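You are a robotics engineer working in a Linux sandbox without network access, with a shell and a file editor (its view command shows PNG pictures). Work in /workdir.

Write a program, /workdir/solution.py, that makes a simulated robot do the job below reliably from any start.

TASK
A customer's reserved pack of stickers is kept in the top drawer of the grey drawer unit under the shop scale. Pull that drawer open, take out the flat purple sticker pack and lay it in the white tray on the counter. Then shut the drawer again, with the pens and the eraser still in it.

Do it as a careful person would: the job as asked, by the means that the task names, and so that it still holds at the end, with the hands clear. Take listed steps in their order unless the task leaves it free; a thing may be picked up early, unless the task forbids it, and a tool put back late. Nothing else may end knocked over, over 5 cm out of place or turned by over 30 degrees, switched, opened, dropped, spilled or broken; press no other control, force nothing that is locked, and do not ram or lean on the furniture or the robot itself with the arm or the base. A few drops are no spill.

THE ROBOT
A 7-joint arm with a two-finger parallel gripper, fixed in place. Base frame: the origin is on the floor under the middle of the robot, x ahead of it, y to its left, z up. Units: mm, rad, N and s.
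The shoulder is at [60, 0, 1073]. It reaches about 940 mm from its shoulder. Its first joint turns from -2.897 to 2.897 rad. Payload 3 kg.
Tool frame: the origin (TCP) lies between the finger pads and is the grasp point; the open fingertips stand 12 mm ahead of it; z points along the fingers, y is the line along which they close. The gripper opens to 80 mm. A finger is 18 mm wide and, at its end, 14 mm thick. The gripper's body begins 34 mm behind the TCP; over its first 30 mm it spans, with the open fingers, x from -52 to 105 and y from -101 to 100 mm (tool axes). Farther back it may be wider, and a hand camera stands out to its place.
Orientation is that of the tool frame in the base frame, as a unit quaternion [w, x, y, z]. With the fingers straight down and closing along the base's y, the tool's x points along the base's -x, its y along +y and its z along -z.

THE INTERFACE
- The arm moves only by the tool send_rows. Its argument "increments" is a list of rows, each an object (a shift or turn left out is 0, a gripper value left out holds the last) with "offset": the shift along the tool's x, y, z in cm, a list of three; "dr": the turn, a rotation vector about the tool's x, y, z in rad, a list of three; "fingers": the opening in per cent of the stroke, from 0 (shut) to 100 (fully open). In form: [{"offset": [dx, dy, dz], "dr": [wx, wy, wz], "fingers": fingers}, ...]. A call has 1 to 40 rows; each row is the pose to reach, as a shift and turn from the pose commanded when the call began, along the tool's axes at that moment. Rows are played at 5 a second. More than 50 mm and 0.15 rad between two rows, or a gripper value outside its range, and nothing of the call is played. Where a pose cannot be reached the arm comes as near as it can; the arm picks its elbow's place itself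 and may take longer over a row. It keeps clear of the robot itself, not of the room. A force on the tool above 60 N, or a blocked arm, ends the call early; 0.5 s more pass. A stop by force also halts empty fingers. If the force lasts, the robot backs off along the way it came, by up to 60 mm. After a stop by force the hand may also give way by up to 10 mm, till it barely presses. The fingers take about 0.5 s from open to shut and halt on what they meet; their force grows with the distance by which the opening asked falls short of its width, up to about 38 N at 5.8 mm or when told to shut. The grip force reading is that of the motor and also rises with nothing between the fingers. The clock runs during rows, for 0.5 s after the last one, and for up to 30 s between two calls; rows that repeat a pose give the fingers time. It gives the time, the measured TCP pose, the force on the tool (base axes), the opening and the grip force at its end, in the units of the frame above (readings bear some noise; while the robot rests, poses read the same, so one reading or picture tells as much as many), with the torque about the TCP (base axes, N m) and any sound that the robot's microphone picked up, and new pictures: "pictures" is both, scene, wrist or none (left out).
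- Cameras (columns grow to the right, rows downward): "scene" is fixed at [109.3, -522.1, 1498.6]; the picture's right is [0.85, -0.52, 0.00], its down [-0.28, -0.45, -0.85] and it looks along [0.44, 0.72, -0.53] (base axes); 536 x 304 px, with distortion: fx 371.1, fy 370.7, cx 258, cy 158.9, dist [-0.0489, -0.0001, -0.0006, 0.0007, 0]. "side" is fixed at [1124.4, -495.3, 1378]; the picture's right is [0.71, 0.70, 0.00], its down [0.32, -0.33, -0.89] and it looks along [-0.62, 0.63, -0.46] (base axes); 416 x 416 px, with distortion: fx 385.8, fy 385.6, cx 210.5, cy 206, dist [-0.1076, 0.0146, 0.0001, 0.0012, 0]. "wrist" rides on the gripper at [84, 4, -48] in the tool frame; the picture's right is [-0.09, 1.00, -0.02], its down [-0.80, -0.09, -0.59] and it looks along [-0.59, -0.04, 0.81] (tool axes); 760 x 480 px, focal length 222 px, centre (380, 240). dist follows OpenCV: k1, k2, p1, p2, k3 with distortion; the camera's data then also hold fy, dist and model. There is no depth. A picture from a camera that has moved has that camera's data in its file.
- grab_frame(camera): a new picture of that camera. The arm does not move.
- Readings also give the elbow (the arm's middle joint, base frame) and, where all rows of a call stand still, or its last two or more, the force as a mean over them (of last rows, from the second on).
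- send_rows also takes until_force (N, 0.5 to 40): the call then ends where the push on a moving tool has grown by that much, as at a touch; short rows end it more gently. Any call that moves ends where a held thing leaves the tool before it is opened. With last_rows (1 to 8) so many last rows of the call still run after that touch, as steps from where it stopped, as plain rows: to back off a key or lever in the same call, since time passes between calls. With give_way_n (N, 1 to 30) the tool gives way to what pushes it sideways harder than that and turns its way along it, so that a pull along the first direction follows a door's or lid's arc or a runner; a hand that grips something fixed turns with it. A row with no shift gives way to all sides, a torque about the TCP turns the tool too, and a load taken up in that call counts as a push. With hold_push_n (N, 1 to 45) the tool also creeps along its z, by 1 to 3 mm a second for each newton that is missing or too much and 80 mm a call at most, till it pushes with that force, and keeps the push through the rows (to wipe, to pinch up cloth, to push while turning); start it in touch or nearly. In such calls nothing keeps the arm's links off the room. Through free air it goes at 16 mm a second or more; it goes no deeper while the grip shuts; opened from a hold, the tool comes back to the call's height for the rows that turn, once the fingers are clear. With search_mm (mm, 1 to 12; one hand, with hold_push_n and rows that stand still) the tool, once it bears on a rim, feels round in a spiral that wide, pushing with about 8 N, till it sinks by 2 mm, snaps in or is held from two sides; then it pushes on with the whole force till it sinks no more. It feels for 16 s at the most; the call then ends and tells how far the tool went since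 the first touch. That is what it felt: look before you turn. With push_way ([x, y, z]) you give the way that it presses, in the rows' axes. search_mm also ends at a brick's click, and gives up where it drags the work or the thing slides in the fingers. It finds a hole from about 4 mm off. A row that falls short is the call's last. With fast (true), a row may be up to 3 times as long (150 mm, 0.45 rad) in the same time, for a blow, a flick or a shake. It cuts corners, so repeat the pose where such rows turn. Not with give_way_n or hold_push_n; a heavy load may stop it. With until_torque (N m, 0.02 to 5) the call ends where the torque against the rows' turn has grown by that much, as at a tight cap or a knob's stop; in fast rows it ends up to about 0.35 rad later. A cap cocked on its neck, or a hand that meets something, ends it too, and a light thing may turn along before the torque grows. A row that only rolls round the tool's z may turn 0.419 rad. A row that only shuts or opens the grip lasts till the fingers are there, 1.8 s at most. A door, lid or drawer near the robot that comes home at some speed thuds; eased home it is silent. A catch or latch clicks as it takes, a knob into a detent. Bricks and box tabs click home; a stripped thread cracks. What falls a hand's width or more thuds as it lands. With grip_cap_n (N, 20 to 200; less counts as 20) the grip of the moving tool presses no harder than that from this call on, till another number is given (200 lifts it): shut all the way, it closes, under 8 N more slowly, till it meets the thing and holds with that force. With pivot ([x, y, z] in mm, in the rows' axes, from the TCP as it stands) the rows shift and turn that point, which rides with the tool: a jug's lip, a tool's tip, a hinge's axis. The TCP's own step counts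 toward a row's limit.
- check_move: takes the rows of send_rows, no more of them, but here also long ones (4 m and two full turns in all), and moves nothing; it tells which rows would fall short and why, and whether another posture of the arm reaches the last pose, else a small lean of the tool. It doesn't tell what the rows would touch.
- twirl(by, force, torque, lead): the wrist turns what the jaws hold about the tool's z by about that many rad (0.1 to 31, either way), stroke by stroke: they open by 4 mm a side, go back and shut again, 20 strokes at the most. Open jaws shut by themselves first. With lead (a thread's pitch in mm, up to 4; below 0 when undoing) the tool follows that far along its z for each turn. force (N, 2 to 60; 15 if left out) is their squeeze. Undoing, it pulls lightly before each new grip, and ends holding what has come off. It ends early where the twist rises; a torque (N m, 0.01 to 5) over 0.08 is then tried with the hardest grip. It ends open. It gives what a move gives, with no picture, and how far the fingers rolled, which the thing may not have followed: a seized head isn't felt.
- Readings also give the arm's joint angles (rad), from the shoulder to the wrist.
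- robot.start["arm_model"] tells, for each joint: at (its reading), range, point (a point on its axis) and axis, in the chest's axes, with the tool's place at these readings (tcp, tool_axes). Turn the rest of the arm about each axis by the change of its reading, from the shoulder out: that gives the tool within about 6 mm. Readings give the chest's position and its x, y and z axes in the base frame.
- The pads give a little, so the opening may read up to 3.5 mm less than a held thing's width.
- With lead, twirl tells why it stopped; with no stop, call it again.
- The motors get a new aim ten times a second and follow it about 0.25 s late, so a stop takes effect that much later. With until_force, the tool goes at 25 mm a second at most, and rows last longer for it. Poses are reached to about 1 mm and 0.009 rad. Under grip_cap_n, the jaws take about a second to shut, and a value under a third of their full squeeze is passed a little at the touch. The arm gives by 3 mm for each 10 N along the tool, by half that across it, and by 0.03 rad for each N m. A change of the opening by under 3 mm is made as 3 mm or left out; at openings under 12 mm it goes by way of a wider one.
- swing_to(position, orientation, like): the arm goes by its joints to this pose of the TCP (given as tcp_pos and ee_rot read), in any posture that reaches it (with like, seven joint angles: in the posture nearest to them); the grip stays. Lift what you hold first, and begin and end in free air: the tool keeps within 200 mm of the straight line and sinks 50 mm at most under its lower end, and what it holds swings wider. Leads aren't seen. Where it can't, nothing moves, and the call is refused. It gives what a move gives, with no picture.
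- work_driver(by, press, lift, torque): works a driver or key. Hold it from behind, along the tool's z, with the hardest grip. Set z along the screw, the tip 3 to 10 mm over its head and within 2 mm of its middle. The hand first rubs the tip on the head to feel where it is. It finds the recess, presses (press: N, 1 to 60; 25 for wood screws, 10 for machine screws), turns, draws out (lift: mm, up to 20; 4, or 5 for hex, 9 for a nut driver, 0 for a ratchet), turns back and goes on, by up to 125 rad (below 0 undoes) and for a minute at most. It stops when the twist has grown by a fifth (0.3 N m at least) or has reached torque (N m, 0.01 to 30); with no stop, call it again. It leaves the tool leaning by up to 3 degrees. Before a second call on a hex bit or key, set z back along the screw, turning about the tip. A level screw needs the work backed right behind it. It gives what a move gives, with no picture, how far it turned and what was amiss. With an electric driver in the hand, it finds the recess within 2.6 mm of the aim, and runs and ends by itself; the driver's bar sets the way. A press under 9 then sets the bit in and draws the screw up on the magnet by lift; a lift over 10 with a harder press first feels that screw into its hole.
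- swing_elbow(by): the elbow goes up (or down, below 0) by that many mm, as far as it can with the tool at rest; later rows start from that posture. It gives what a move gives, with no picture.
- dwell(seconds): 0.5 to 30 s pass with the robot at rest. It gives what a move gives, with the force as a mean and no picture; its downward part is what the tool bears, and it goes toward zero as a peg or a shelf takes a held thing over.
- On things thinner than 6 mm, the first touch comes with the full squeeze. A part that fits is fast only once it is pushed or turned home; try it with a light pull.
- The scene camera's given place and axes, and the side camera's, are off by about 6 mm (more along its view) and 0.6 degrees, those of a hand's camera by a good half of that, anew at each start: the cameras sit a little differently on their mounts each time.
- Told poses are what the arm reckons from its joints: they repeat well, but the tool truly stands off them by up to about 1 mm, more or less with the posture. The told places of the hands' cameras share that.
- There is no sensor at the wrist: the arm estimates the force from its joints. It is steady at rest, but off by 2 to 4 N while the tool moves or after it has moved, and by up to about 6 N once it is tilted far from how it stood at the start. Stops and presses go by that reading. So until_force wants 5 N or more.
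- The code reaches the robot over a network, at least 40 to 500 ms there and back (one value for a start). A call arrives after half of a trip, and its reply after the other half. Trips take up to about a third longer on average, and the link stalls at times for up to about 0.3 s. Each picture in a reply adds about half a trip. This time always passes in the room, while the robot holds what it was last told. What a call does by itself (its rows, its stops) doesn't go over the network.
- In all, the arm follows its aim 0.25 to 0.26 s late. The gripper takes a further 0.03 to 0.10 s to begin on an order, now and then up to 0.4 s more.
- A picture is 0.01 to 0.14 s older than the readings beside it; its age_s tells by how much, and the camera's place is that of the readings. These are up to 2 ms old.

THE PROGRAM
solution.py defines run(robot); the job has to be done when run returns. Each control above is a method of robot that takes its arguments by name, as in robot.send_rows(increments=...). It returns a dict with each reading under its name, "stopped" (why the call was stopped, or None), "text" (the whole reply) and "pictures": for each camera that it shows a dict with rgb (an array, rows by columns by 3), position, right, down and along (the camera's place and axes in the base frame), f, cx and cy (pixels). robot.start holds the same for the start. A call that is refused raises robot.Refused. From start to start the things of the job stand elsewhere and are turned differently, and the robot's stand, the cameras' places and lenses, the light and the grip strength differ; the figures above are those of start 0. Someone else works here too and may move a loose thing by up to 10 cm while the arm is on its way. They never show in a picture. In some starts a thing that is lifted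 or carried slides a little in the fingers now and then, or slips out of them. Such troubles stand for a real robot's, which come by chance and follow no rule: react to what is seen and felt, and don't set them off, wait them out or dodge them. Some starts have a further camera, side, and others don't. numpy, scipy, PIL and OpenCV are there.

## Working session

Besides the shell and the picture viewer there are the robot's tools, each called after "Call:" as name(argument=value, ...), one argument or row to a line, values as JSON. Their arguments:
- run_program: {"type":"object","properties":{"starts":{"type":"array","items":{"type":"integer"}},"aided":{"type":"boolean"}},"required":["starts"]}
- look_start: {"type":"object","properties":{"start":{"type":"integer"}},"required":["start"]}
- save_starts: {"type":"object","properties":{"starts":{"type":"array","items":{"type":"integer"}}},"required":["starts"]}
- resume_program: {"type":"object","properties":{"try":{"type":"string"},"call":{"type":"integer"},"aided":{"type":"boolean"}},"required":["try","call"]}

Start 0 reads:
clock: 0.0
tcp_pos: [540.0, -112.6, 1182.1]
ee_rot: [0.0, 0.0, 1.0, 0.0]
wrist_force: [0.0, 0.0, 0.0]
torque: [0.0, 0.0, 0.0]
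width: 79.9
finger_force: 0.1
joint angles: [-0.19, -0.218, -0.037, 2.026, -0.009, 1.333, -0.225]
elbow: [71.0, -5.0, 1398.9]
chest position: [0.1, 0.1, 1073.0]
chest axes: [[1.0, 0.0001, 0.0], [-0.0001, 1.0, 0.0], [0.0, 0.0, 1.0]]
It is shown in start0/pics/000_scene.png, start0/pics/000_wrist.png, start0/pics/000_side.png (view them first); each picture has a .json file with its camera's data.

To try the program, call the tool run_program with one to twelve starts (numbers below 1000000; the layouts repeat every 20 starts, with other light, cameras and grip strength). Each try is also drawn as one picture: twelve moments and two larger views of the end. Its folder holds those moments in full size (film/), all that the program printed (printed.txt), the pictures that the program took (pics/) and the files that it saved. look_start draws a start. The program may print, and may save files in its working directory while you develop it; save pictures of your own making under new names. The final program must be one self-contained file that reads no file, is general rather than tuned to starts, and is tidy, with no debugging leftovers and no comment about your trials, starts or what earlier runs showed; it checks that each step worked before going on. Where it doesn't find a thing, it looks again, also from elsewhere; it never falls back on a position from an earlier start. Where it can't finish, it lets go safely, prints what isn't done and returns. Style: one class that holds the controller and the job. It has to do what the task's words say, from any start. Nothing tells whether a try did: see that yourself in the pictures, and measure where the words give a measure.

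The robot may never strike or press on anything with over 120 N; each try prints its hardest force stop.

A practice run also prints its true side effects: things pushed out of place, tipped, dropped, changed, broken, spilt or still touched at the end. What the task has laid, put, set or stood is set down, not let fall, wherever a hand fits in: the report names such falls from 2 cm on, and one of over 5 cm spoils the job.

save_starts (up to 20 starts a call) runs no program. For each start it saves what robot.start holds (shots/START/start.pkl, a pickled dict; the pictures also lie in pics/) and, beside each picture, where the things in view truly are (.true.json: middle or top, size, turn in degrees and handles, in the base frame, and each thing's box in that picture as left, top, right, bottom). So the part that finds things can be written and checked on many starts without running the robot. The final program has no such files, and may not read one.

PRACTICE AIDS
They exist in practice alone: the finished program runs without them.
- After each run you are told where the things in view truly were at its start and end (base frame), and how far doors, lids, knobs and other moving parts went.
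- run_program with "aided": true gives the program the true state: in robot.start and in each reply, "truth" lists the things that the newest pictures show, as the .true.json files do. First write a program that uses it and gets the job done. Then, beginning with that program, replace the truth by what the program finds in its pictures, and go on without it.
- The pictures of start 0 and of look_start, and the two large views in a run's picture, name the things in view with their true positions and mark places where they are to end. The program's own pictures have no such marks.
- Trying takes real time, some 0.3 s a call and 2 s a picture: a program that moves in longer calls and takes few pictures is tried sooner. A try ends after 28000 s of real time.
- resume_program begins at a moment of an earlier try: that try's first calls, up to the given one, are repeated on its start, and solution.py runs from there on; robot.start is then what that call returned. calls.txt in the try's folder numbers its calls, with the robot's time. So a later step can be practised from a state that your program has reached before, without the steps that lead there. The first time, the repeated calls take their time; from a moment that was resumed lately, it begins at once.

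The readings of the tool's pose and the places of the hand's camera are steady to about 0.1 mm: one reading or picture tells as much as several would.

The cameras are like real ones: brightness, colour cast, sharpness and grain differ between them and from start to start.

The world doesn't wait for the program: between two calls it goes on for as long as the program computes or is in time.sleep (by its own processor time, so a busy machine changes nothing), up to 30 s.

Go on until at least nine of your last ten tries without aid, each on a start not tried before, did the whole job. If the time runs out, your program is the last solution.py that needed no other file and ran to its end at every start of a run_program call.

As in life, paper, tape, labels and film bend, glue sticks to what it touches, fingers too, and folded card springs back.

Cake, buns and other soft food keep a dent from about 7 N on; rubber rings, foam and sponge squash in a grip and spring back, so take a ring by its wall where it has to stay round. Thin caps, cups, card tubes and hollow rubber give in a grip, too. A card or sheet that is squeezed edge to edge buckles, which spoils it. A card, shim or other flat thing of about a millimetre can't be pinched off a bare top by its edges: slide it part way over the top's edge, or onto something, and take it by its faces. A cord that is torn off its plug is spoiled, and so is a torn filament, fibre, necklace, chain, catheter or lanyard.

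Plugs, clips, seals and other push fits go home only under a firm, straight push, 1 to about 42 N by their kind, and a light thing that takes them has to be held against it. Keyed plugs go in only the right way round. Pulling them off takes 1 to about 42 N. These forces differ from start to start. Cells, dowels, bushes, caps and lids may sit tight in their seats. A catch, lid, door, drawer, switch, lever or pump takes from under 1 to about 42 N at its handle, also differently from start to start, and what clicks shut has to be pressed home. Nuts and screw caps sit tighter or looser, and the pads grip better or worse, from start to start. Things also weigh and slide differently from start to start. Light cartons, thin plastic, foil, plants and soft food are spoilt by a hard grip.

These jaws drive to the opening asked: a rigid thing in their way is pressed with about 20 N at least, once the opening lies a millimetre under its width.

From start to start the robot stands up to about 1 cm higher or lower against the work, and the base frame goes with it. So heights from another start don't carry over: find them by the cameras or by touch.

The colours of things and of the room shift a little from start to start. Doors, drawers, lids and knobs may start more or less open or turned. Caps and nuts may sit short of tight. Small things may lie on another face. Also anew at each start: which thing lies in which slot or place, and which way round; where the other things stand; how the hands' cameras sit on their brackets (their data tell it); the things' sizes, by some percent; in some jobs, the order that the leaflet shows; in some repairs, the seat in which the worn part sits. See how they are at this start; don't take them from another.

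```bash
cd /workdir && ls -laR . | head -50 && cat start0/pics/*.json
```

```text
.:
total 16
drwxr-xr-x  4 agent agent 4096 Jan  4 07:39 .
drwxr-xr-x 22 root  root  4096 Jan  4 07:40 ..
drwxr-xr-x  2 agent agent 4096 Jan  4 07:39 pics
drwxr-xr-x  3 agent agent 4096 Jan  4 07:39 start0

./pics:
total 8
drwxr-xr-x 2 agent agent 4096 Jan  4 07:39 .
drwxr-xr-x 4 agent agent 4096 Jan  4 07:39 ..

./start0:
total 12
drwxr-xr-x 3 agent agent 4096 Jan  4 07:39 .
drwxr-xr-x 4 agent agent 4096 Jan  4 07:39 ..
drwxr-xr-x 2 agent agent 4096 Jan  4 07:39 pics

./start0/pics:
total 796
drwxr-xr-x 2 agent agent   4096 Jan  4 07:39 .
drwxr-xr-x 3 agent agent   4096 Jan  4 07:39 ..
-rw-r--r-- 1 agent agent    277 Jan  1  1970 000_scene.json
-rw-r--r-- 1 agent agent 197050 Jan  1  1970 000_scene.png
-rw-r--r-- 1 agent agent    275 Jan  1  1970 000_side.json
-rw-r--r-- 1 agent agent 189492 Jan  1  1970 000_side.png
-rw-r--r-- 1 agent agent    198 Jan  1  1970 000_wrist.json
-rw-r--r-- 1 agent agent 397425 Jan  1  1970 000_wrist.png
{"position": [109.3, -522.1, 1498.6], "right": [0.8525, -0.5228, 0.0], "down": [-0.2768, -0.4514, -0.8483], "along": [0.4435, 0.7232, -0.5295], "f": 371.1, "cx": 258.0, "cy": 158.9, "fy": 370.7, "dist": [-0.0489, -0.0001, -0.0006, 0.0007, 0], "model": "radial", "age_s": 0.069}{"position": [1124.4, -495.3, 1378.0], "right": [0.7117, 0.7025, 0.0], "down": [0.3232, -0.3274, -0.8879], "along": [-0.6237, 0.6319, -0.4601], "f": 385.8, "cx": 210.5, "cy": 206.0, "fy": 385.6, "dist": [-0.1076, 0.0146, 0.0001, 0.0012, 0], "model": "radial", "age_s": 0.083}{"position": [455.6, -107.5, 1230.7], "right": [0.0951, 0.9952, 0.0227], "down": [0.8043, -0.0902, 0.5873], "along": [0.5865, -0.0375, -0.8091], "f": 222.4, "cx": 380.0, "cy": 240.0, "age_s": 0.092}
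```

View /workdir/start0/pics/000_scene.png

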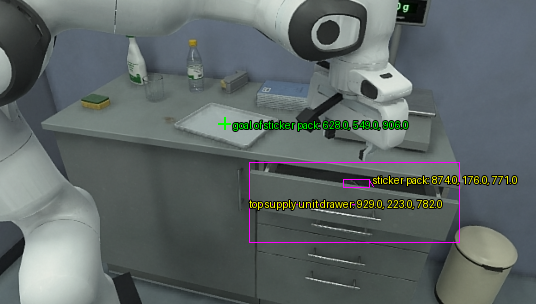

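View /workdir/start0/pics/000_wrist.png

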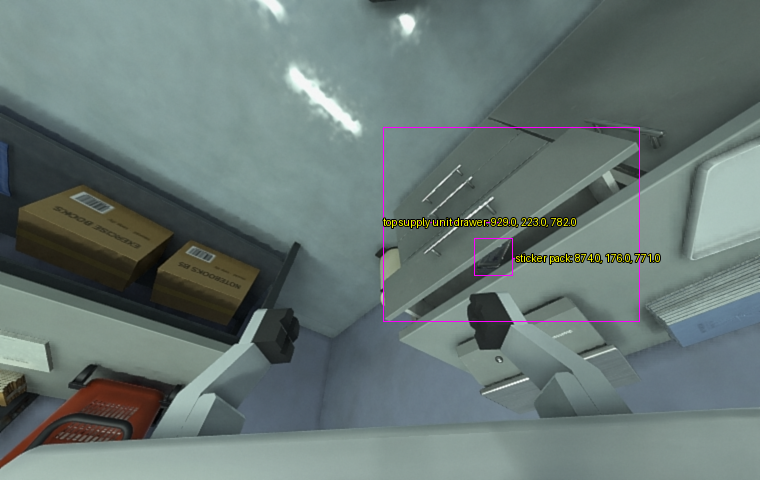

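View /workdir/start0/pics/000_side.png

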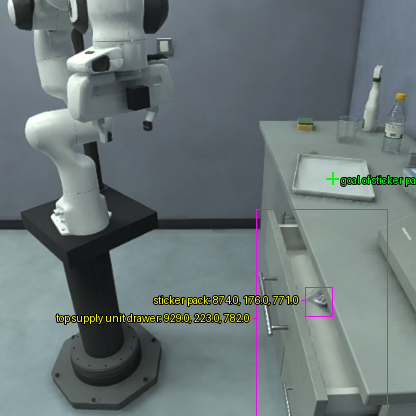

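Call:
save_starts(
  starts=[0,1,2,3,4,5,6,7,8,9,10,11,12,13,14,15,16,17,18,19],
)

```text
shots/0: start.pkl, pics/000_scene.true.json, pics/000_wrist.true.json, pics/000_side.true.json
shots/1: start.pkl, pics/000_scene.true.json, pics/000_wrist.true.json, pics/000_side.true.json
shots/2: start.pkl, pics/000_scene.true.json, pics/000_wrist.true.json, pics/000_side.true.json
shots/3: start.pkl, pics/000_scene.true.json, pics/000_wrist.true.json, pics/000_side.true.json
shots/4: start.pkl, pics/000_scene.true.json, pics/000_wrist.true.json, pics/000_side.true.json
shots/5: start.pkl, pics/000_scene.true.json, pics/000_wrist.true.json, pics/000_side.true.json
shots/6: start.pkl, pics/000_scene.true.json, pics/000_wrist.true.json, pics/000_side.true.json
shots/7: start.pkl, pics/000_scene.true.json, pics/000_wrist.true.json, pics/000_side.true.json
shots/8: start.pkl, pics/000_scene.true.json, pics/000_wrist.true.json, pics/000_side.true.json
shots/9: start.pkl, pics/000_scene.true.json, pics/000_wrist.true.json, pics/000_side.true.json
shots/10: start.pkl, pics/000_scene.true.json, pics/000_wrist.true.json, pics/000_side.true.json
shots/11: start.pkl, pics/000_scene.true.json, pics/000_wrist.true.json, pics/000_side.true.json
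shots/12: start.pkl, pics/000_scene.true.json, pics/000_wrist.true.json, pics/000_side.true.json
shots/13: start.pkl, pics/000_scene.true.json, pics/000_wrist.true.json, pics/000_side.true.json
shots/14: start.pkl, pics/000_scene.true.json, pics/000_wrist.true.json, pics/000_side.true.json
shots/15: start.pkl, pics/000_scene.true.json, pics/000_wrist.true.json, pics/000_side.true.json
shots/16: start.pkl, pics/000_scene.true.json, pics/000_wrist.true.json, pics/000_side.true.json
shots/17: start.pkl, pics/000_scene.true.json, pics/000_wrist.true.json, pics/000_side.true.json
shots/18: start.pkl, pics/000_scene.true.json, pics/000_wrist.true.json, pics/000_side.true.json
shots/19: start.pkl, pics/000_scene.true.json, pics/000_wrist.true.json, pics/000_side.true.json
```

```bash
cd /workdir && ls -R shots | head -40; nproc; python -c "import cv2,scipy,numpy;print(cv2.__version__,scipy.__version__,numpy.__version__)"; python --version; pip list 2>/dev/null
```

```text
shots:
0
1
10
11
12
13
14
15
16
17
18
19
2
3
4
5
6
7
8
9

shots/0:
pics
start.pkl

shots/0/pics:
000_scene.json
000_scene.png
000_scene.true.json
000_side.json
000_side.png
000_side.true.json
000_wrist.json
000_wrist.png
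000_wrist.true.json

shots/1:
pics
start.pkl
2
4.12.0 1.16.1 2.3.5
Python 3.13.15
```

```bash
cd /workdir && cat shots/0/pics/*.true.json; echo; python -c "
import pickle
d=pickle.load(open('shots/0/start.pkl','rb'))
for k,v in d.items():
    if k=='pictures':
        for c,p in v.items(): print(c,{kk:(vv if kk!='rgb' else vv.shape) for kk,vv in p.items()})
    else: print(k,repr(v))
"
```

```text
{"time_s": 0.0, "things": [{"name": "top supply unit drawer", "centre": [929.0, 223.0, 782.0], "handles": [[753.0, 52.0, 800.0]], "moves": "slides", "axis": [-0.72, -0.7, 0.0], "now": 94.7, "shut_open": [0.0, 475.0], "box": [249, 162, 459, 242]}, {"name": "sticker pack", "centre": [874.0, 176.0, 771.0], "size": [60.0, 160.0, 14.0], "yaw": -97.0, "tilt": 0, "foot_top_z": [764.0, 778.0], "box": [343, 179, 369, 187]}, {"name": "weighing tray", "top": [628.0, 549.0, 906.0], "size": [290.0, 216.0], "yaw": 119.0}]}{"time_s": 0.0, "things": [{"name": "top supply unit drawer", "centre": [929.0, 223.0, 782.0], "handles": [[753.0, 52.0, 800.0]], "moves": "slides", "axis": [-0.72, -0.7, 0.0], "now": 94.7, "shut_open": [0.0, 475.0], "box": [256, 209, 387, 425]}, {"name": "sticker pack", "centre": [874.0, 176.0, 771.0], "size": [60.0, 160.0, 14.0], "yaw": -97.0, "tilt": 0, "foot_top_z": [764.0, 778.0], "box": [305, 287, 332, 316]}, {"name": "weighing tray", "top": [628.0, 549.0, 906.0], "size": [290.0, 216.0], "yaw": 119.0}]}{"time_s": 0.0, "things": [{"name": "top supply unit drawer", "centre": [929.0, 223.0, 782.0], "handles": [[753.0, 52.0, 800.0]], "moves": "slides", "axis": [-0.72, -0.7, 0.0], "now": 94.7, "shut_open": [0.0, 475.0], "box": [383, 127, 639, 321]}, {"name": "sticker pack", "centre": [874.0, 176.0, 771.0], "size": [60.0, 160.0, 14.0], "yaw": -97.0, "tilt": 0, "foot_top_z":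 [764.0, 778.0], "box": [474, 238, 512, 275]}, {"name": "weighing tray", "top": [628.0, 549.0, 906.0], "size": [290.0, 216.0], "yaw": 119.0}]}
stopped None
text 'clock: 0.0\ntcp_pos: [540.0, -112.6, 1182.1]\nee_rot: [0.0, 0.0, 1.0, 0.0]\nwrist_force: [0.0, 0.0, 0.0]\ntorque: [0.0, 0.0, 0.0]\nwidth: 79.9\nfinger_force: 0.1\njoint angles: [-0.19, -0.218, -0.037, 2.026, -0.009, 1.333, -0.225]\nelbow: [71.0, -5.0, 1398.9]\nchest position: [0.1, 0.1, 1073.0]\nchest axes: [[1.0, 0.0001, 0.0], [-0.0001, 1.0, 0.0], [0.0, 0.0, 1.0]]'
clock 0.0
tcp_pos [540.0, -112.6, 1182.1]
ee_rot [0.0, 0.0, 1.0, 0.0]
wrist_force [0.0, 0.0, 0.0]
torque [0.0, 0.0, 0.0]
width 79.9
finger_force 0.1
joint angles [-0.19, -0.218, -0.037, 2.026, -0.009, 1.333, -0.225]
elbow [71.0, -5.0, 1398.9]
chest position [0.1, 0.1, 1073.0]
chest axes [[1.0, 0.0001, 0.0], [-0.0001, 1.0, 0.0], [0.0, 0.0, 1.0]]
scene {'position': array([ 109.3, -522.1, 1498.6]), 'right': array([ 0.8525, -0.5228,  0.    ]), 'down': array([-0.2768, -0.4514, -0.8483]), 'along': array([ 0.4435,  0.7232, -0.5295]), 'f': 371.1, 'cx': 258.0, 'cy': 158.9, 'fy': 370.7, 'dist': array([-0.0489, -0.0001, -0.0006,  0.0007,  0.    ]), 'model': 'radial', 'age_s': 0.069, 'rgb': (304, 536, 3)}
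wrist {'position': array([ 455.6, -107.5, 1230.7]), 'right': array([0.0951, 0.9952, 0.0227]), 'down': array([ 0.8043, -0.0902,  0.5873]), 'along': array([ 0.5865, -0.0375, -0.8091]), 'f': 222.4, 'cx': 380.0, 'cy': 240.0, 'age_s': 0.092, 'rgb': (480, 760, 3)}
side {'position': array([1124.4, -495.3, 1378. ]), 'right': array([0.7117, 0.7025, 0.    ]), 'down': array([ 0.3232, -0.3274, -0.8879]), 'along': array([-0.6237,  0.6319, -0.4601]), 'f': 385.8, 'cx': 210.5, 'cy': 206.0, 'fy': 385.6, 'dist': array([-1.076e-01,  1.460e-02,  1.000e-04,  1.200e-03,  0.000e+00]), 'model': 'radial', 'age_s': 0.083, 'rgb': (416, 416, 3)}
arm_model {'at': [-0.19042, -0.21834, -0.03613, 2.02668, -0.00803, 1.33291, -0.22445], 'range': [[-2.86234, 2.86234], [-1.72788, 1.72788], [-2.86234, 2.86234], [0.10472, 3.03687], [-2.86234, 2.86234], [-0.57596, 3.12414], [-3.64774, 2.07694]], 'point': [[60.0, 0.0, 0.0], [60.0, 0.0, 0.0], [-7.2, 13.0, 308.5], [71.3, -5.2, 326.4], [454.0, -93.0, 316.1], [454.0, -93.0, 316.1], [539.8, -112.5, 209.1]], 'axis': [[0.0, 0.0, 1.0], [0.1893, 0.9819, 0.0], [-0.2126, 0.041, 0.9763], [0.2238, 0.9746, 0.0078], [0.9476, -0.2157, -0.2355], [0.222, 0.9751, 0.0], [0.0001, -0.0001, -1.0]], 'slides': [False, False, False, False, False, False, False], 'tcp': [539.8, -112.6, 109.1], 'tool_axes': [[-1.0, -0.0007, -0.0001], [-0.0007, 1.0, -0.0001], [0.0001, -0.0001, -1.0]]}
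```

```bash
cd /workdir && mkdir -p v && cat > mont.py <<'E'
import sys,cv2,numpy as np
def mont(files,out,cols=4,scale=1.0,labels=None):
    ims=[cv2.imread(f) if isinstance(f,str) else f for f in files]
    ims=[cv2.resize(i,None,fx=scale,fy=scale,interpolation=cv2.INTER_AREA if scale<1 else cv2.INTER_CUBIC) for i in ims]
    H=max(i.shape[0] for i in ims);W=max(i.shape[1] for i in ims)
    rows=(len(ims)+cols-1)//cols
    M=np.zeros((rows*H,cols*W,3),np.uint8)
    for k,i in enumerate(ims):
        r,c=divmod(k,cols)
        M[r*H:r*H+i.shape[0],c*W:c*W+i.shape[1]]=i
        cv2.putText(M,str(labels[k] if labels else k),(c*W+4,r*H+18),0,0.6,(0,255,255),2)
    cv2.imwrite(out,M)
E
python -c "
from mont import *
mont([f'shots/{i}/pics/000_scene.png' for i in range(12)],'v/scenes_a.png',3)
mont([f'shots/{i}/pics/000_scene.png' for i in range(12,20)],'v/scenes_b.png',3,labels=list(range(12,20)))
mont([f'shots/{i}/pics/000_wrist.png' for i in range(12)],'v/wrist_a.png',3,0.8)
mont([f'shots/{i}/pics/000_wrist.png' for i in range(12,20)],'v/wrist_b.png',3,0.8,labels=list(range(12,20)))
mont([f'shots/{i}/pics/000_side.png' for i in range(20)],'v/side_a.png',5,0.8)
"
```

```text
(no output)
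```

View /workdir/v/scenes_a.png

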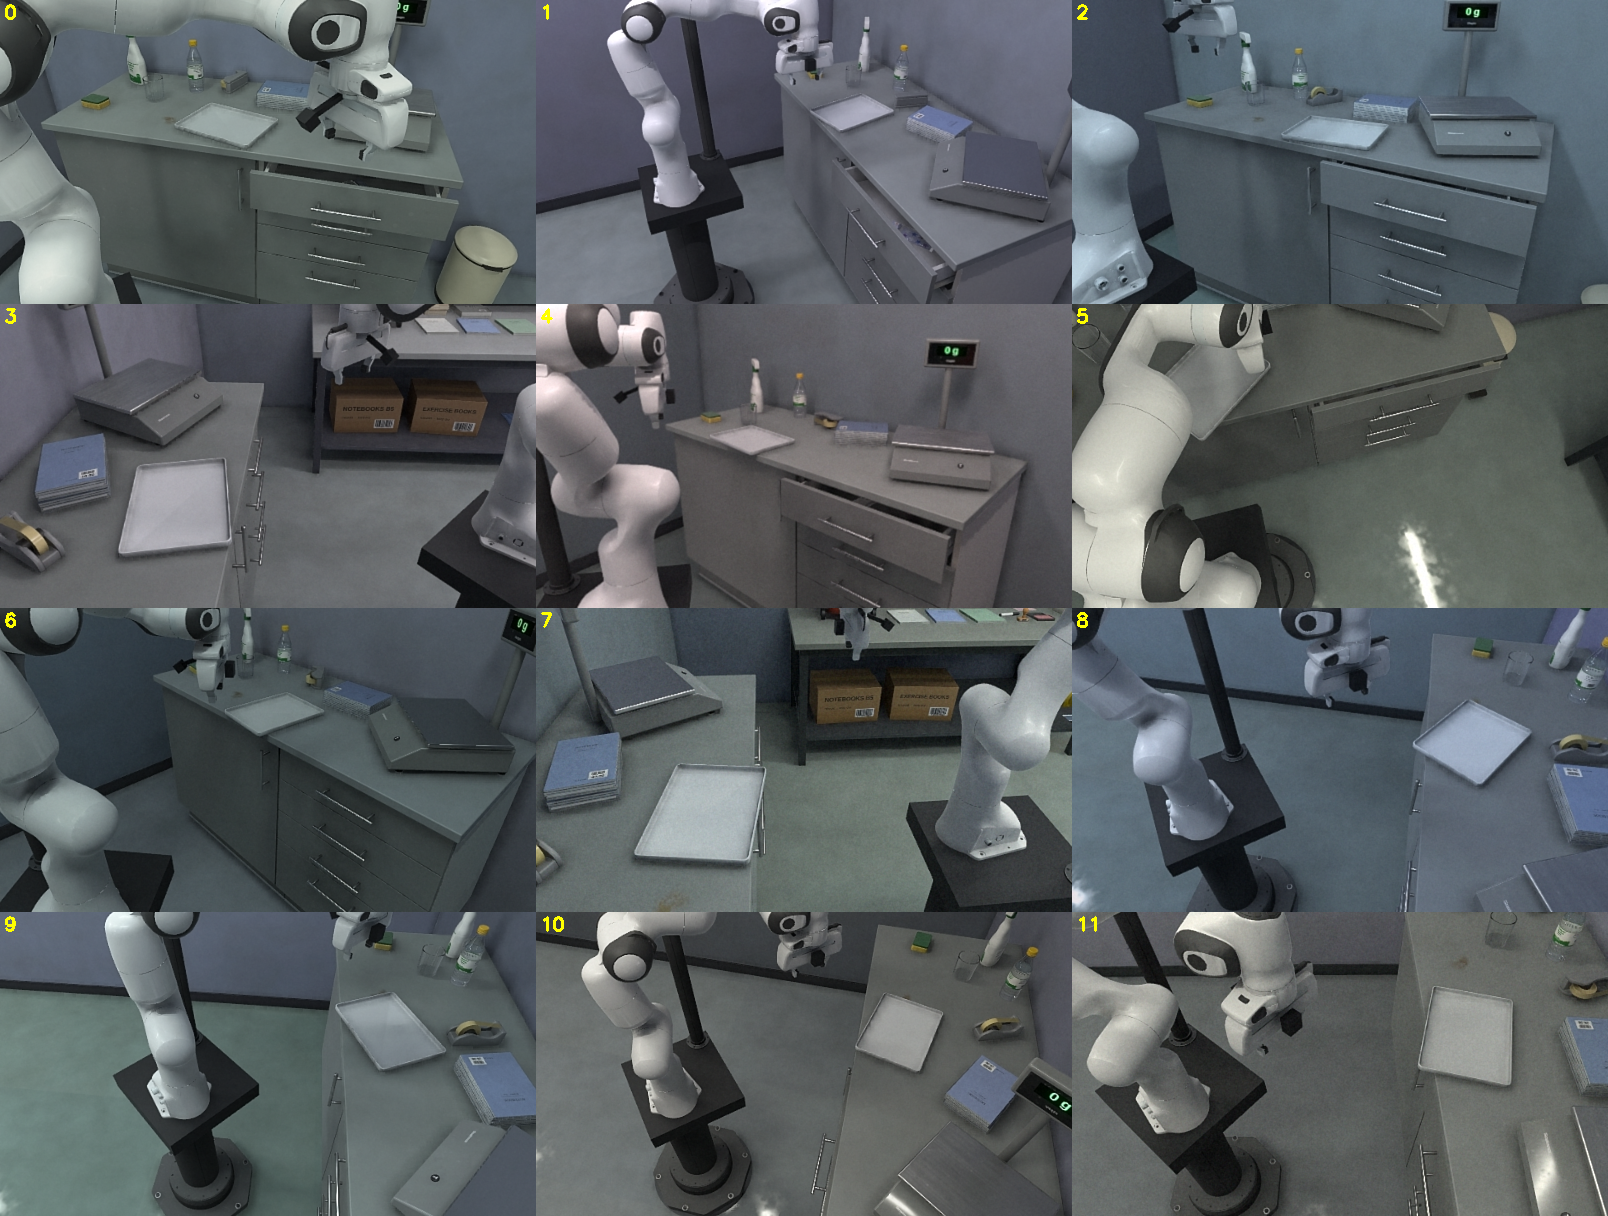

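View /workdir/v/scenes_b.png

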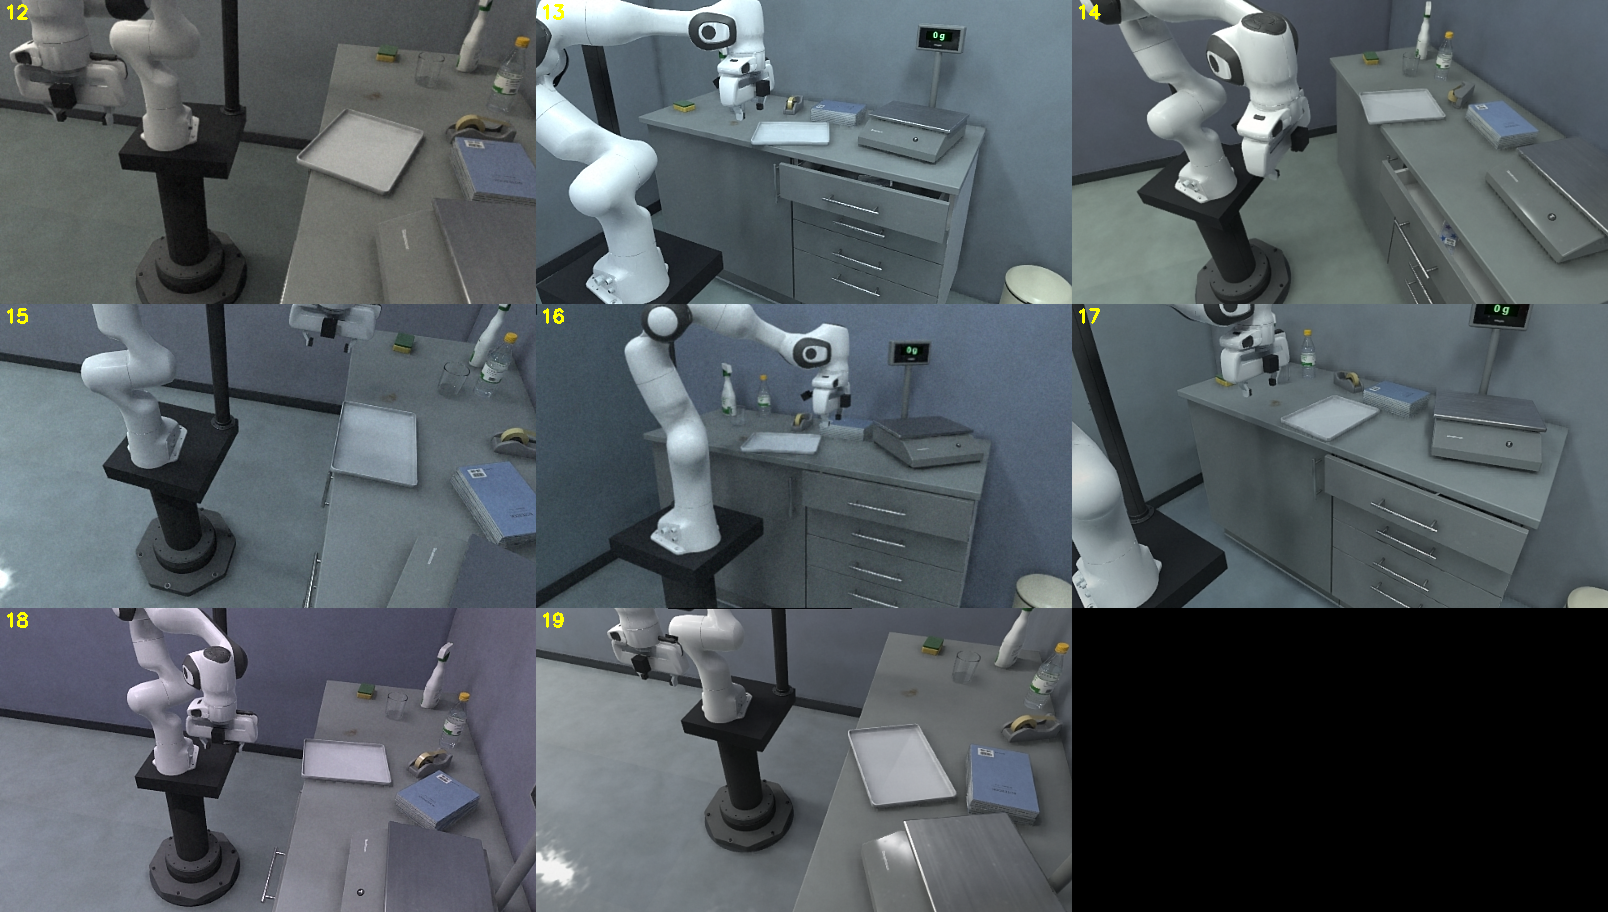

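View /workdir/v/wrist_a.png

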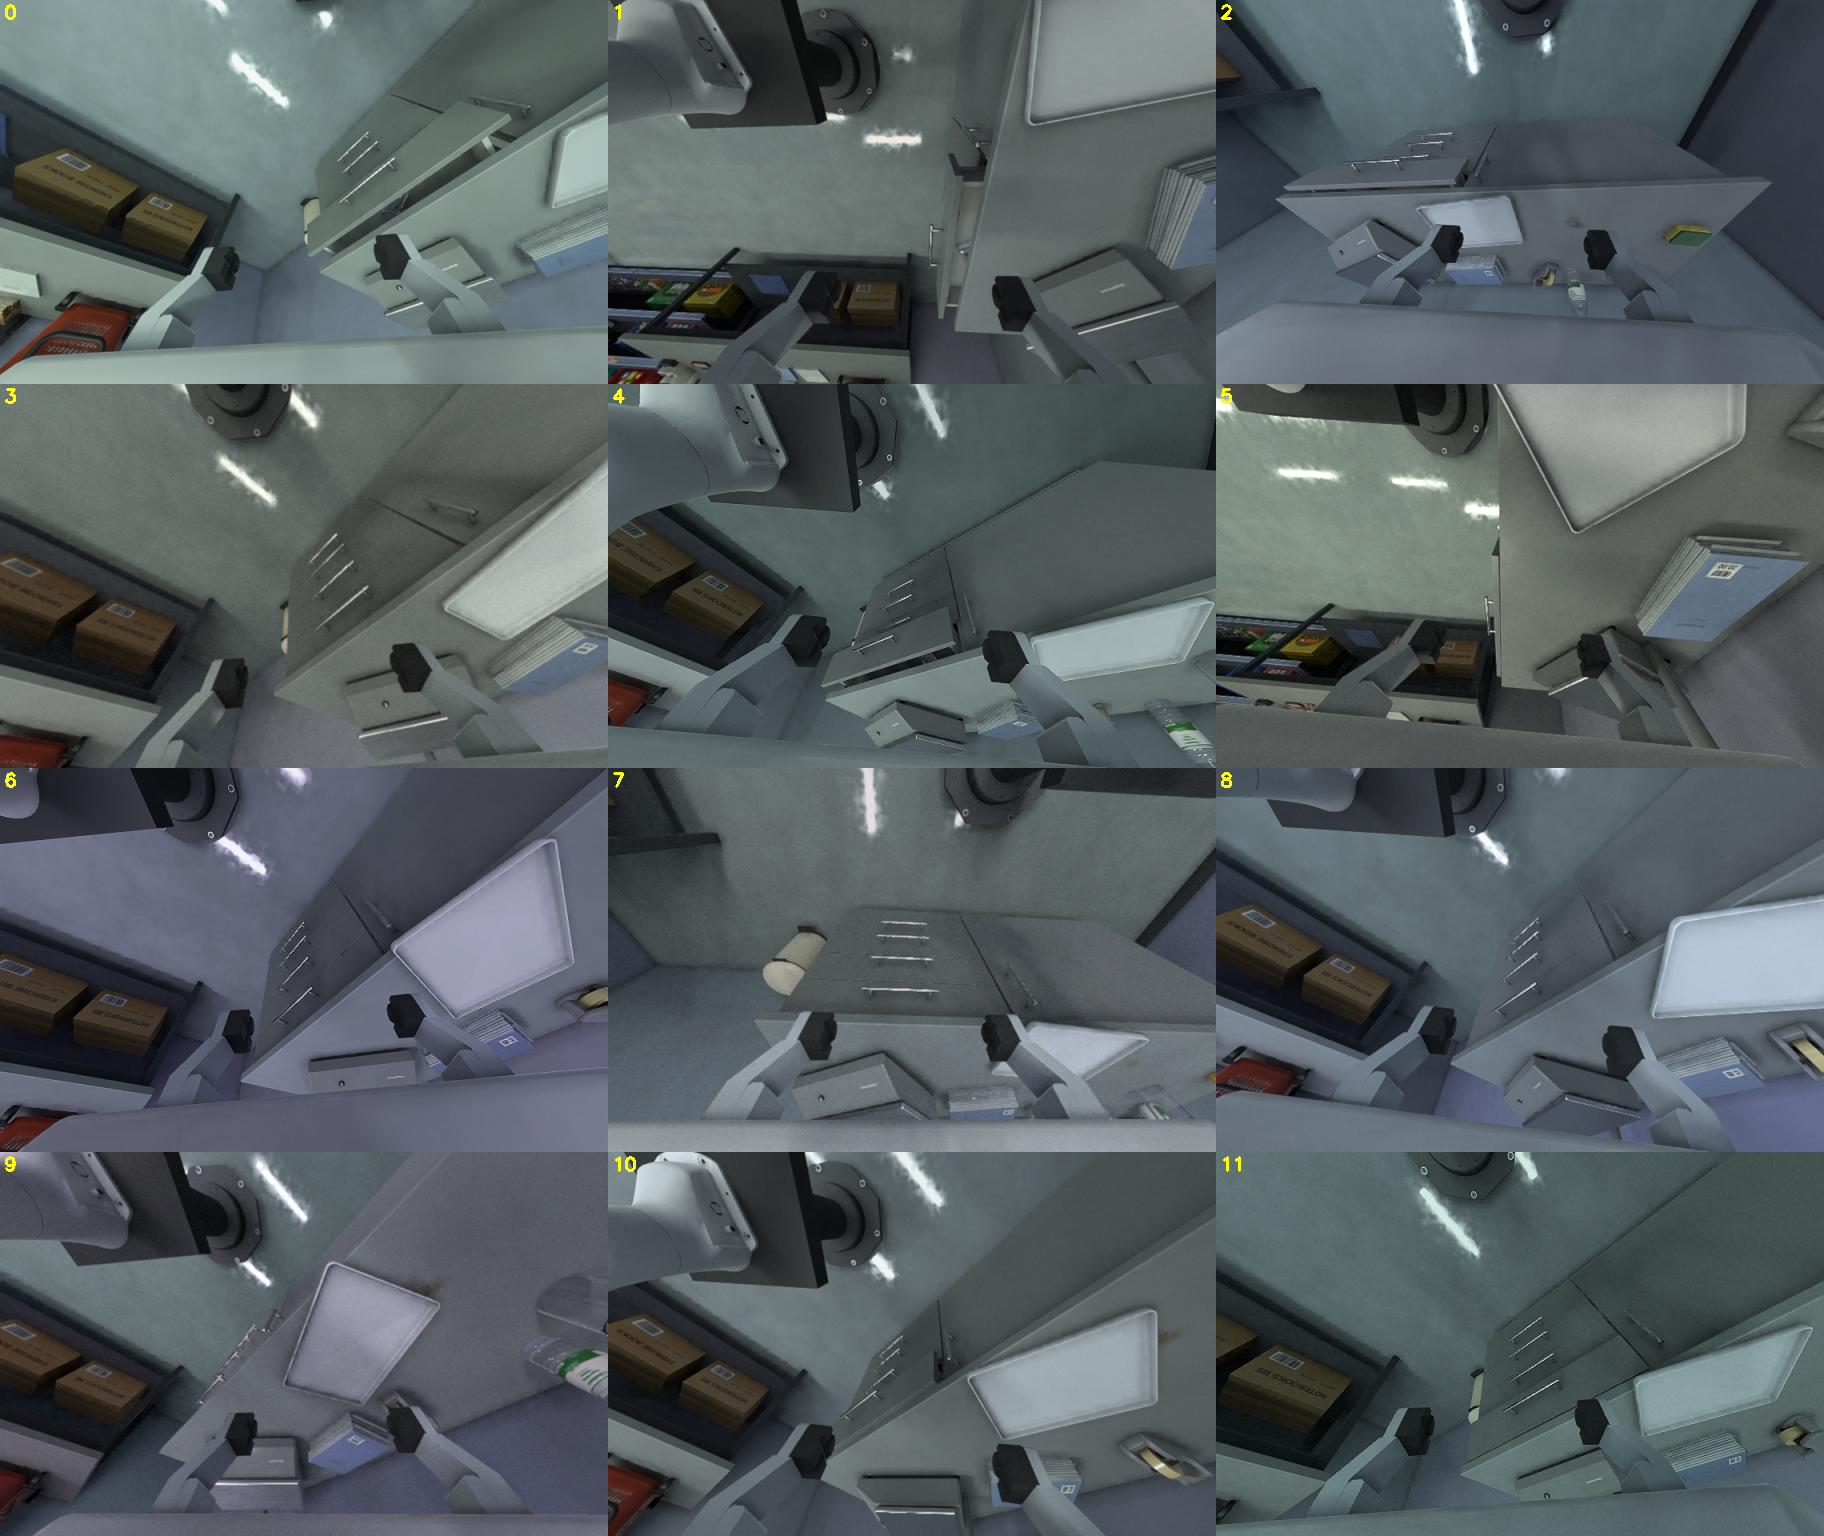

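```bash
cd /workdir && python -c "
import json,pickle,numpy as np,glob
for i in range(20):
    th={}
    for f in glob.glob(f'shots/{i}/pics/*.true.json'):
        for t in json.load(open(f))['things']: th[t['name']]=t
    d=pickle.load(open(f'shots/{i}/start.pkl','rb'))
    print(i,d['tcp_pos'],d['ee_rot'],d['scene']['position'],d['scene']['rgb'].shape,d['scene']['f'],d['wrist']['rgb'].shape,d['wrist']['f'], 'side' in d and d['side']['position'])
    for t in th.values():
        print('    ',{k:v for k,v in t.items() if k not in('box','moves')})
"
```

```text
Traceback (most recent call last):
  File "<string>", line 8, in <module>
    print(i,d['tcp_pos'],d['ee_rot'],d['scene']['position'],d['scene']['rgb'].shape,d['scene']['f'],d['wrist']['rgb'].shape,d['wrist']['f'], 'side' in d and d['side']['position'])
                                     ~^^^^^^^^^
KeyError: 'scene'
```

```bash
cd /workdir && python -c "
import json,pickle,numpy as np,glob
from scipy.spatial.transform import Rotation as Ro
np.set_printoptions(precision=2,suppress=True)
for i in range(20):
    th={}
    for f in glob.glob(f'shots/{i}/pics/*.true.json'):
        for t in json.load(open(f))['things']: th[t['name']]=t
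    d=pickle.load(open(f'shots/{i}/start.pkl','rb'))
    P=d['pictures']; w=P['wrist']
    q=d['ee_rot'];R=Ro.from_quat(q[1:]+q[:1]).as_matrix()
    print(i,d['tcp_pos'],d['ee_rot'],d['chest position'],list(P),w['rgb'].shape,w['f'],w.get('dist'),R.T@(w['position']-d['tcp_pos']),R.T@w['along'],R.T@w['right'])
    for t in th.values():
        print('    ',*[f'{k}={v}' for k,v in t.items() if k not in('box','moves')])
"
```

```text
0 [540.0, -112.6, 1182.1] [0.0, 0.0, 1.0, 0.0] [0.1, 0.1, 1073.0] ['scene', 'wrist', 'side'] (480, 760, 3) 222.4 None [ 84.4   5.1 -48.6] [-0.59 -0.04  0.81] [-0.1   1.   -0.02]
     name=top supply unit drawer centre=[929.0, 223.0, 782.0] handles=[[753.0, 52.0, 800.0]] axis=[-0.72, -0.7, 0.0] now=94.7 shut_open=[0.0, 475.0]
     name=sticker pack centre=[874.0, 176.0, 771.0] size=[60.0, 160.0, 14.0] yaw=-97.0 tilt=0 foot_top_z=[764.0, 778.0]
     name=weighing tray top=[628.0, 549.0, 906.0] size=[290.0, 216.0] yaw=119.0
1 [165.8, 481.0, 1169.3] [0.0, 0.0, 1.0, 0.0] [0.1, 0.0, 1073.1] ['scene', 'wrist', 'side'] (480, 760, 3) 230.8 None [ 89.6   7.2 -47.6] [-0.52 -0.07  0.85] [-0.04  1.    0.06]
     name=top supply unit drawer centre=[553.0, 751.0, 773.0] handles=[[548.0, 506.0, 791.0]] axis=[-0.02, -1.0, 0.0] now=88.8 shut_open=[0.0, 475.0]
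     name=sticker pack centre=[624.0, 654.0, 761.0] size=[60.0, 160.0, 14.0] yaw=119.0 tilt=0 foot_top_z=[754.0, 768.0]
     name=weighing tray centre=[8.0, 774.0, 903.0] size=[300.0, 225.0, 18.0] yaw=100.0 tilt=0 foot_top_z=[894.0, 912.0]
2 [413.9, 35.6, 1197.5] [0.0, 0.0, 1.0, 0.0] [-0.2, -0.2, 1073.1] ['scene', 'wrist', 'side'] (480, 760, 3) 203.2 None [ 87.    2.6 -53.2] [-0.62 -0.05  0.78] [-0.01  1.    0.05]
     name=top supply unit drawer centre=[830.0, -464.0, 773.0] handles=[[585.0, -481.0, 791.0]] axis=[-1.0, -0.07, 0.0] now=55.1 shut_open=[0.0, 475.0]
     name=sticker pack centre=[874.0, -605.0, 761.0] size=[60.0, 160.0, 14.0] yaw=12.0 tilt=0 foot_top_z=[754.0, 768.0]
     name=weighing tray top=[760.0, -139.0, 897.0] size=[290.0, 216.0] yaw=-79.0
3 [434.4, 221.5, 1134.6] [0.0, 0.0, 1.0, 0.0] [-0.2, 0.0, 1073.0] ['scene', 'wrist', 'side'] (480, 760, 3) 230.4 None [ 93.   -4.3 -49.8] [-0.53 -0.    0.85] [-0.08  1.   -0.05]
     name=top supply unit drawer centre=[876.0, 482.0, 779.0] handles=[[703.0, 310.0, 797.0]] axis=[-0.71, -0.71, 0.0] now=0.0 shut_open=[0.0, 475.0]
     name=weighing tray top=[552.0, 664.0, 903.0] size=[290.0, 216.0] yaw=147.0
4 [99.7, 369.4, 1126.5] [0.0, 0.001, 1.0, 0.0] [0.0, 0.1, 1072.9] ['scene', 'wrist', 'side'] (480, 760, 3) 224.1 None [ 83.81   3.13 -49.1 ] [-0.58 -0.01  0.81] [0.06 1.   0.05]
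     name=top supply unit drawer centre=[811.0, 391.0, 776.0] handles=[[619.0, 240.0, 793.0]] axis=[-0.79, -0.62, 0.0] now=83.9 shut_open=[0.0, 475.0]
     name=sticker pack centre=[745.0, 459.0, 764.0] size=[60.0, 160.0, 14.0] yaw=123.0 tilt=0 foot_top_z=[757.0, 771.0]
     name=weighing tray top=[388.0, 840.0, 900.0] size=[290.0, 216.0] yaw=122.0
5 [287.8, 480.5, 1144.2] [0.0, 0.001, 1.0, 0.0] [-0.1, 0.1, 1073.0] ['scene', 'wrist', 'side'] (480, 760, 3) 211.4 None [ 86.71   4.03 -49.1 ] [-0.58 -0.01  0.81] [0.06 1.   0.06]
     name=top supply unit drawer centre=[689.0, 617.0, 772.0] handles=[[690.0, 372.0, 789.0]] axis=[0.0, -1.0, 0.0] now=54.8 shut_open=[0.0, 475.0]
     name=sticker pack centre=[651.0, 537.0, 760.0] size=[60.0, 160.0, 14.0] yaw=-177.0 tilt=0 foot_top_z=[753.0, 767.0]
     name=weighing tray centre=[123.0, 565.0, 902.0] size=[300.0, 225.0, 18.0] yaw=-142.0 tilt=0 foot_top_z=[893.0, 911.0]
     name=small notebook pack of five centre=[404.0, 841.0, 908.0] size=[150.0, 210.0, 30.0] yaw=-89.0 tilt=0 foot_top_z=[893.0, 923.0]
6 [254.9, 464.7, 1112.6] [0.0, 0.0, 1.0, 0.0] [-0.0, -0.0, 1073.0] ['scene', 'wrist', 'side'] (480, 760, 3) 237.5 None [ 88.7  -3.9 -52.2] [-0.61 -0.    0.8 ] [-0.08  1.   -0.06]
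     name=top supply unit drawer centre=[786.0, 587.0, 777.0] handles=[[623.0, 405.0, 794.0]] axis=[-0.67, -0.74, 0.0] now=0.0 shut_open=[0.0, 475.0]
     name=weighing tray centre=[394.0, 787.0, 907.0] size=[300.0, 225.0, 18.0] yaw=41.0 tilt=0 foot_top_z=[898.0, 916.0]
7 [309.7, -373.5, 1110.2] [0.0, 0.0, 1.0, 0.001] [-0.0, 0.1, 1073.1] ['scene', 'wrist', 'side'] (480, 760, 3) 239.9 None [ 86.5   0.6 -50.4] [-0.59  0.04  0.81] [ 0.04  1.   -0.02]
     name=top supply unit drawer centre=[829.0, -394.0, 780.0] handles=[[585.0, -388.0, 798.0]] axis=[-1.0, 0.02, 0.0] now=0.0 shut_open=[0.0, 475.0]
     name=weighing tray top=[700.0, 34.0, 904.0] size=[290.0, 216.0] yaw=-99.0
8 [198.3, 409.4, 1137.1] [-0.001, 0.001, 1.0, 0.001] [-0.0, 0.0, 1072.9] ['scene', 'wrist', 'side'] (480, 760, 3) 246.3 None [ 90.4   -1.77 -53.52] [-0.61 -0.04  0.79] [0.05 0.99 0.09]
     name=top supply unit drawer centre=[723.0, 555.0, 774.0] handles=[[565.0, 369.0, 792.0]] axis=[-0.65, -0.76, 0.0] now=0.0 shut_open=[0.0, 475.0]
     name=weighing tray top=[293.0, 784.0, 898.0] size=[290.0, 216.0] yaw=-74.0
9 [253.3, 499.1, 1171.3] [0.001, -0.001, 1.0, -0.001] [-0.1, 0.0, 1073.1] ['scene', 'wrist', 'side'] (480, 760, 3) 207.9 None [ 87.5   -1.22 -48.97] [-0.51 -0.06  0.86] [-0.08  1.    0.02]
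     name=top supply unit drawer centre=[766.0, 272.0, 782.0] handles=[[584.0, 109.0, 800.0]] axis=[-0.74, -0.67, 0.0] now=0.0 shut_open=[0.0, 475.0]
     name=weighing tray centre=[369.0, 575.0, 912.0] size=[300.0, 225.0, 18.0] yaw=157.0 tilt=0 foot_top_z=[903.0, 921.0]
10 [107.9, 496.3, 1175.8] [0.0, 0.0, 1.0, 0.0] [0.2, 0.2, 1072.9] ['scene', 'wrist', 'side'] (480, 760, 3) 241.2 None [ 91.7   2.2 -50.6] [-0.51 -0.06  0.86] [0.04 0.99 0.09]
     name=top supply unit drawer centre=[688.0, 482.0, 779.0] handles=[[523.0, 302.0, 797.0]] axis=[-0.67, -0.74, 0.0] now=39.8 shut_open=[0.0, 475.0]
     name=weighing tray centre=[281.0, 776.0, 909.0] size=[300.0, 225.0, 18.0] yaw=-57.0 tilt=0 foot_top_z=[900.0, 918.0]
11 [344.4, 165.6, 1128.7] [0.001, -0.001, 1.0, 0.0] [0.1, 0.1, 1072.9] ['scene', 'wrist', 'side'] (480, 760, 3) 247.9 None [ 90.9   -1.22 -50.58] [-0.57  0.06  0.82] [ 0.01  1.   -0.07]
     name=top supply unit drawer centre=[894.0, 380.0, 786.0] handles=[[706.0, 224.0, 803.0]] axis=[-0.77, -0.64, 0.0] now=27.4 shut_open=[0.0, 475.0]
     name=weighing tray top=[578.0, 599.0, 910.0] size=[290.0, 216.0] yaw=114.0
12 [527.5, 27.9, 1090.6] [0.001, 0.0, 1.0, -0.001] [0.1, -0.1, 1072.9] ['scene', 'wrist', 'side'] (480, 760, 3) 201.1 None [ 91.     1.8  -51.49] [-0.5  -0.01  0.87] [-0.05  1.   -0.02]
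     name=top supply unit drawer centre=[617.0, 674.0, 770.0] handles=[[593.0, 430.0, 787.0]] axis=[-0.1, -1.0, 0.0] now=0.0 shut_open=[0.0, 475.0]
     name=weighing tray top=[255.0, 587.0, 894.0] size=[290.0, 216.0] yaw=154.0
13 [245.1, 294.3, 1174.2] [-0.001, 0.001, 1.0, 0.002] [0.1, 0.1, 1072.9] ['scene', 'wrist', 'side'] (480, 760, 3) 224.5 None [ 85.31   3.13 -49.62] [-0.54 -0.04  0.84] [0.06 0.99 0.09]
     name=top supply unit drawer centre=[465.0, 776.0, 786.0] handles=[[450.0, 531.0, 804.0]] axis=[-0.06, -1.0, 0.0] now=88.2 shut_open=[0.0, 475.0]
     name=sticker pack centre=[439.0, 797.0, 774.0] size=[60.0, 160.0, 14.0] yaw=104.0 tilt=0 foot_top_z=[767.0, 781.0]
     name=weighing tray top=[104.0, 788.0, 910.0] size=[290.0, 216.0] yaw=23.0
14 [485.0, -177.3, 1135.2] [0.001, 0.001, 1.0, 0.0] [0.0, 0.1, 1072.9] ['scene', 'wrist', 'side'] (480, 760, 3) 234.9 None [ 95.59  -1.59 -53.59] [-0.6   0.02  0.8 ] [-0.04  1.   -0.05]
     name=top supply unit drawer centre=[968.0, 94.0, 772.0] handles=[[776.0, -58.0, 790.0]] axis=[-0.78, -0.62, 0.0] now=91.7 shut_open=[0.0, 475.0]
     name=sticker pack centre=[882.0, 57.0, 761.0] size=[60.0, 160.0, 14.0] yaw=-11.0 tilt=0 foot_top_z=[754.0, 768.0]
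     name=weighing tray top=[615.0, 508.0, 896.0] size=[290.0, 216.0] yaw=-153.0
15 [-49.9, 519.2, 1189.7] [0.0, 0.0, 1.0, 0.0] [0.2, -0.1, 1072.9] ['scene', 'wrist', 'side'] (480, 760, 3) 232.2 None [ 90.4  -1.  -50.6] [-0.51 -0.06  0.86] [-0.04  1.    0.04]
     name=top supply unit drawer centre=[377.0, 860.0, 785.0] handles=[[394.0, 616.0, 803.0]] axis=[0.07, -1.0, 0.0] now=0.0 shut_open=[0.0, 475.0]
     name=weighing tray centre=[-48.0, 697.0, 915.0] size=[300.0, 225.0, 18.0] yaw=3.0 tilt=0 foot_top_z=[906.0, 924.0]
16 [377.0, 304.8, 1101.1] [0.0, 0.001, 1.0, 0.0] [0.2, -0.0, 1073.2] ['scene', 'wrist', 'side'] (480, 760, 3) 200.3 None [ 84.71   2.63 -47.7 ] [-0.61 -0.04  0.79] [0.03 1.   0.08]
     name=top supply unit drawer centre=[511.0, 615.0, 774.0] handles=[[517.0, 370.0, 792.0]] axis=[0.02, -1.0, 0.0] now=43.0 shut_open=[0.0, 475.0]
     name=weighing tray top=[47.0, 550.0, 898.0] size=[290.0, 216.0] yaw=-160.0
17 [146.7, 424.4, 1132.0] [0.0, 0.0, 1.0, 0.0] [0.0, 0.0, 1072.8] ['scene', 'wrist', 'side'] (480, 760, 3) 222.1 None [ 92.1   1.1 -49.8] [-0.56  0.01  0.83] [-0.07  1.   -0.06]
     name=top supply unit drawer centre=[526.0, 796.0, 775.0] handles=[[516.0, 552.0, 792.0]] axis=[-0.04, -1.0, 0.0] now=50.6 shut_open=[0.0, 475.0]
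     name=sticker pack centre=[482.0, 793.0, 763.0] size=[60.0, 160.0, 14.0] yaw=68.0 tilt=0 foot_top_z=[756.0, 770.0]
     name=weighing tray centre=[122.0, 790.0, 905.0] size=[300.0, 225.0, 18.0] yaw=84.0 tilt=0 foot_top_z=[896.0, 914.0]
18 [383.8, 317.4, 1103.1] [0.0, 0.0, 1.0, 0.0] [0.0, -0.0, 1073.0] ['scene', 'wrist', 'side'] (480, 760, 3) 215.2 None [ 91.5   6.5 -52.8] [-0.54 -0.04  0.84] [-0.02  1.    0.04]
     name=top supply unit drawer centre=[572.0, 736.0, 770.0] handles=[[561.0, 492.0, 788.0]] axis=[-0.04, -1.0, 0.0] now=40.7 shut_open=[0.0, 475.0]
     name=weighing tray top=[112.0, 687.0, 894.0] size=[290.0, 216.0] yaw=93.0
19 [392.2, 51.2, 1104.8] [0.0, 0.0, 1.0, 0.0] [0.1, -0.0, 1073.1] ['scene', 'wrist', 'side'] (480, 760, 3) 239.4 None [ 92.7  -4.4 -50.7] [-0.55  0.06  0.84] [ 0.02  1.   -0.06]
     name=top supply unit drawer centre=[579.0, 817.0, 779.0] handles=[[588.0, 572.0, 796.0]] axis=[0.04, -1.0, 0.0] now=0.0 shut_open=[0.0, 475.0]
     name=weighing tray top=[291.0, 716.0, 903.0] size=[290.0, 216.0] yaw=-152.0
```

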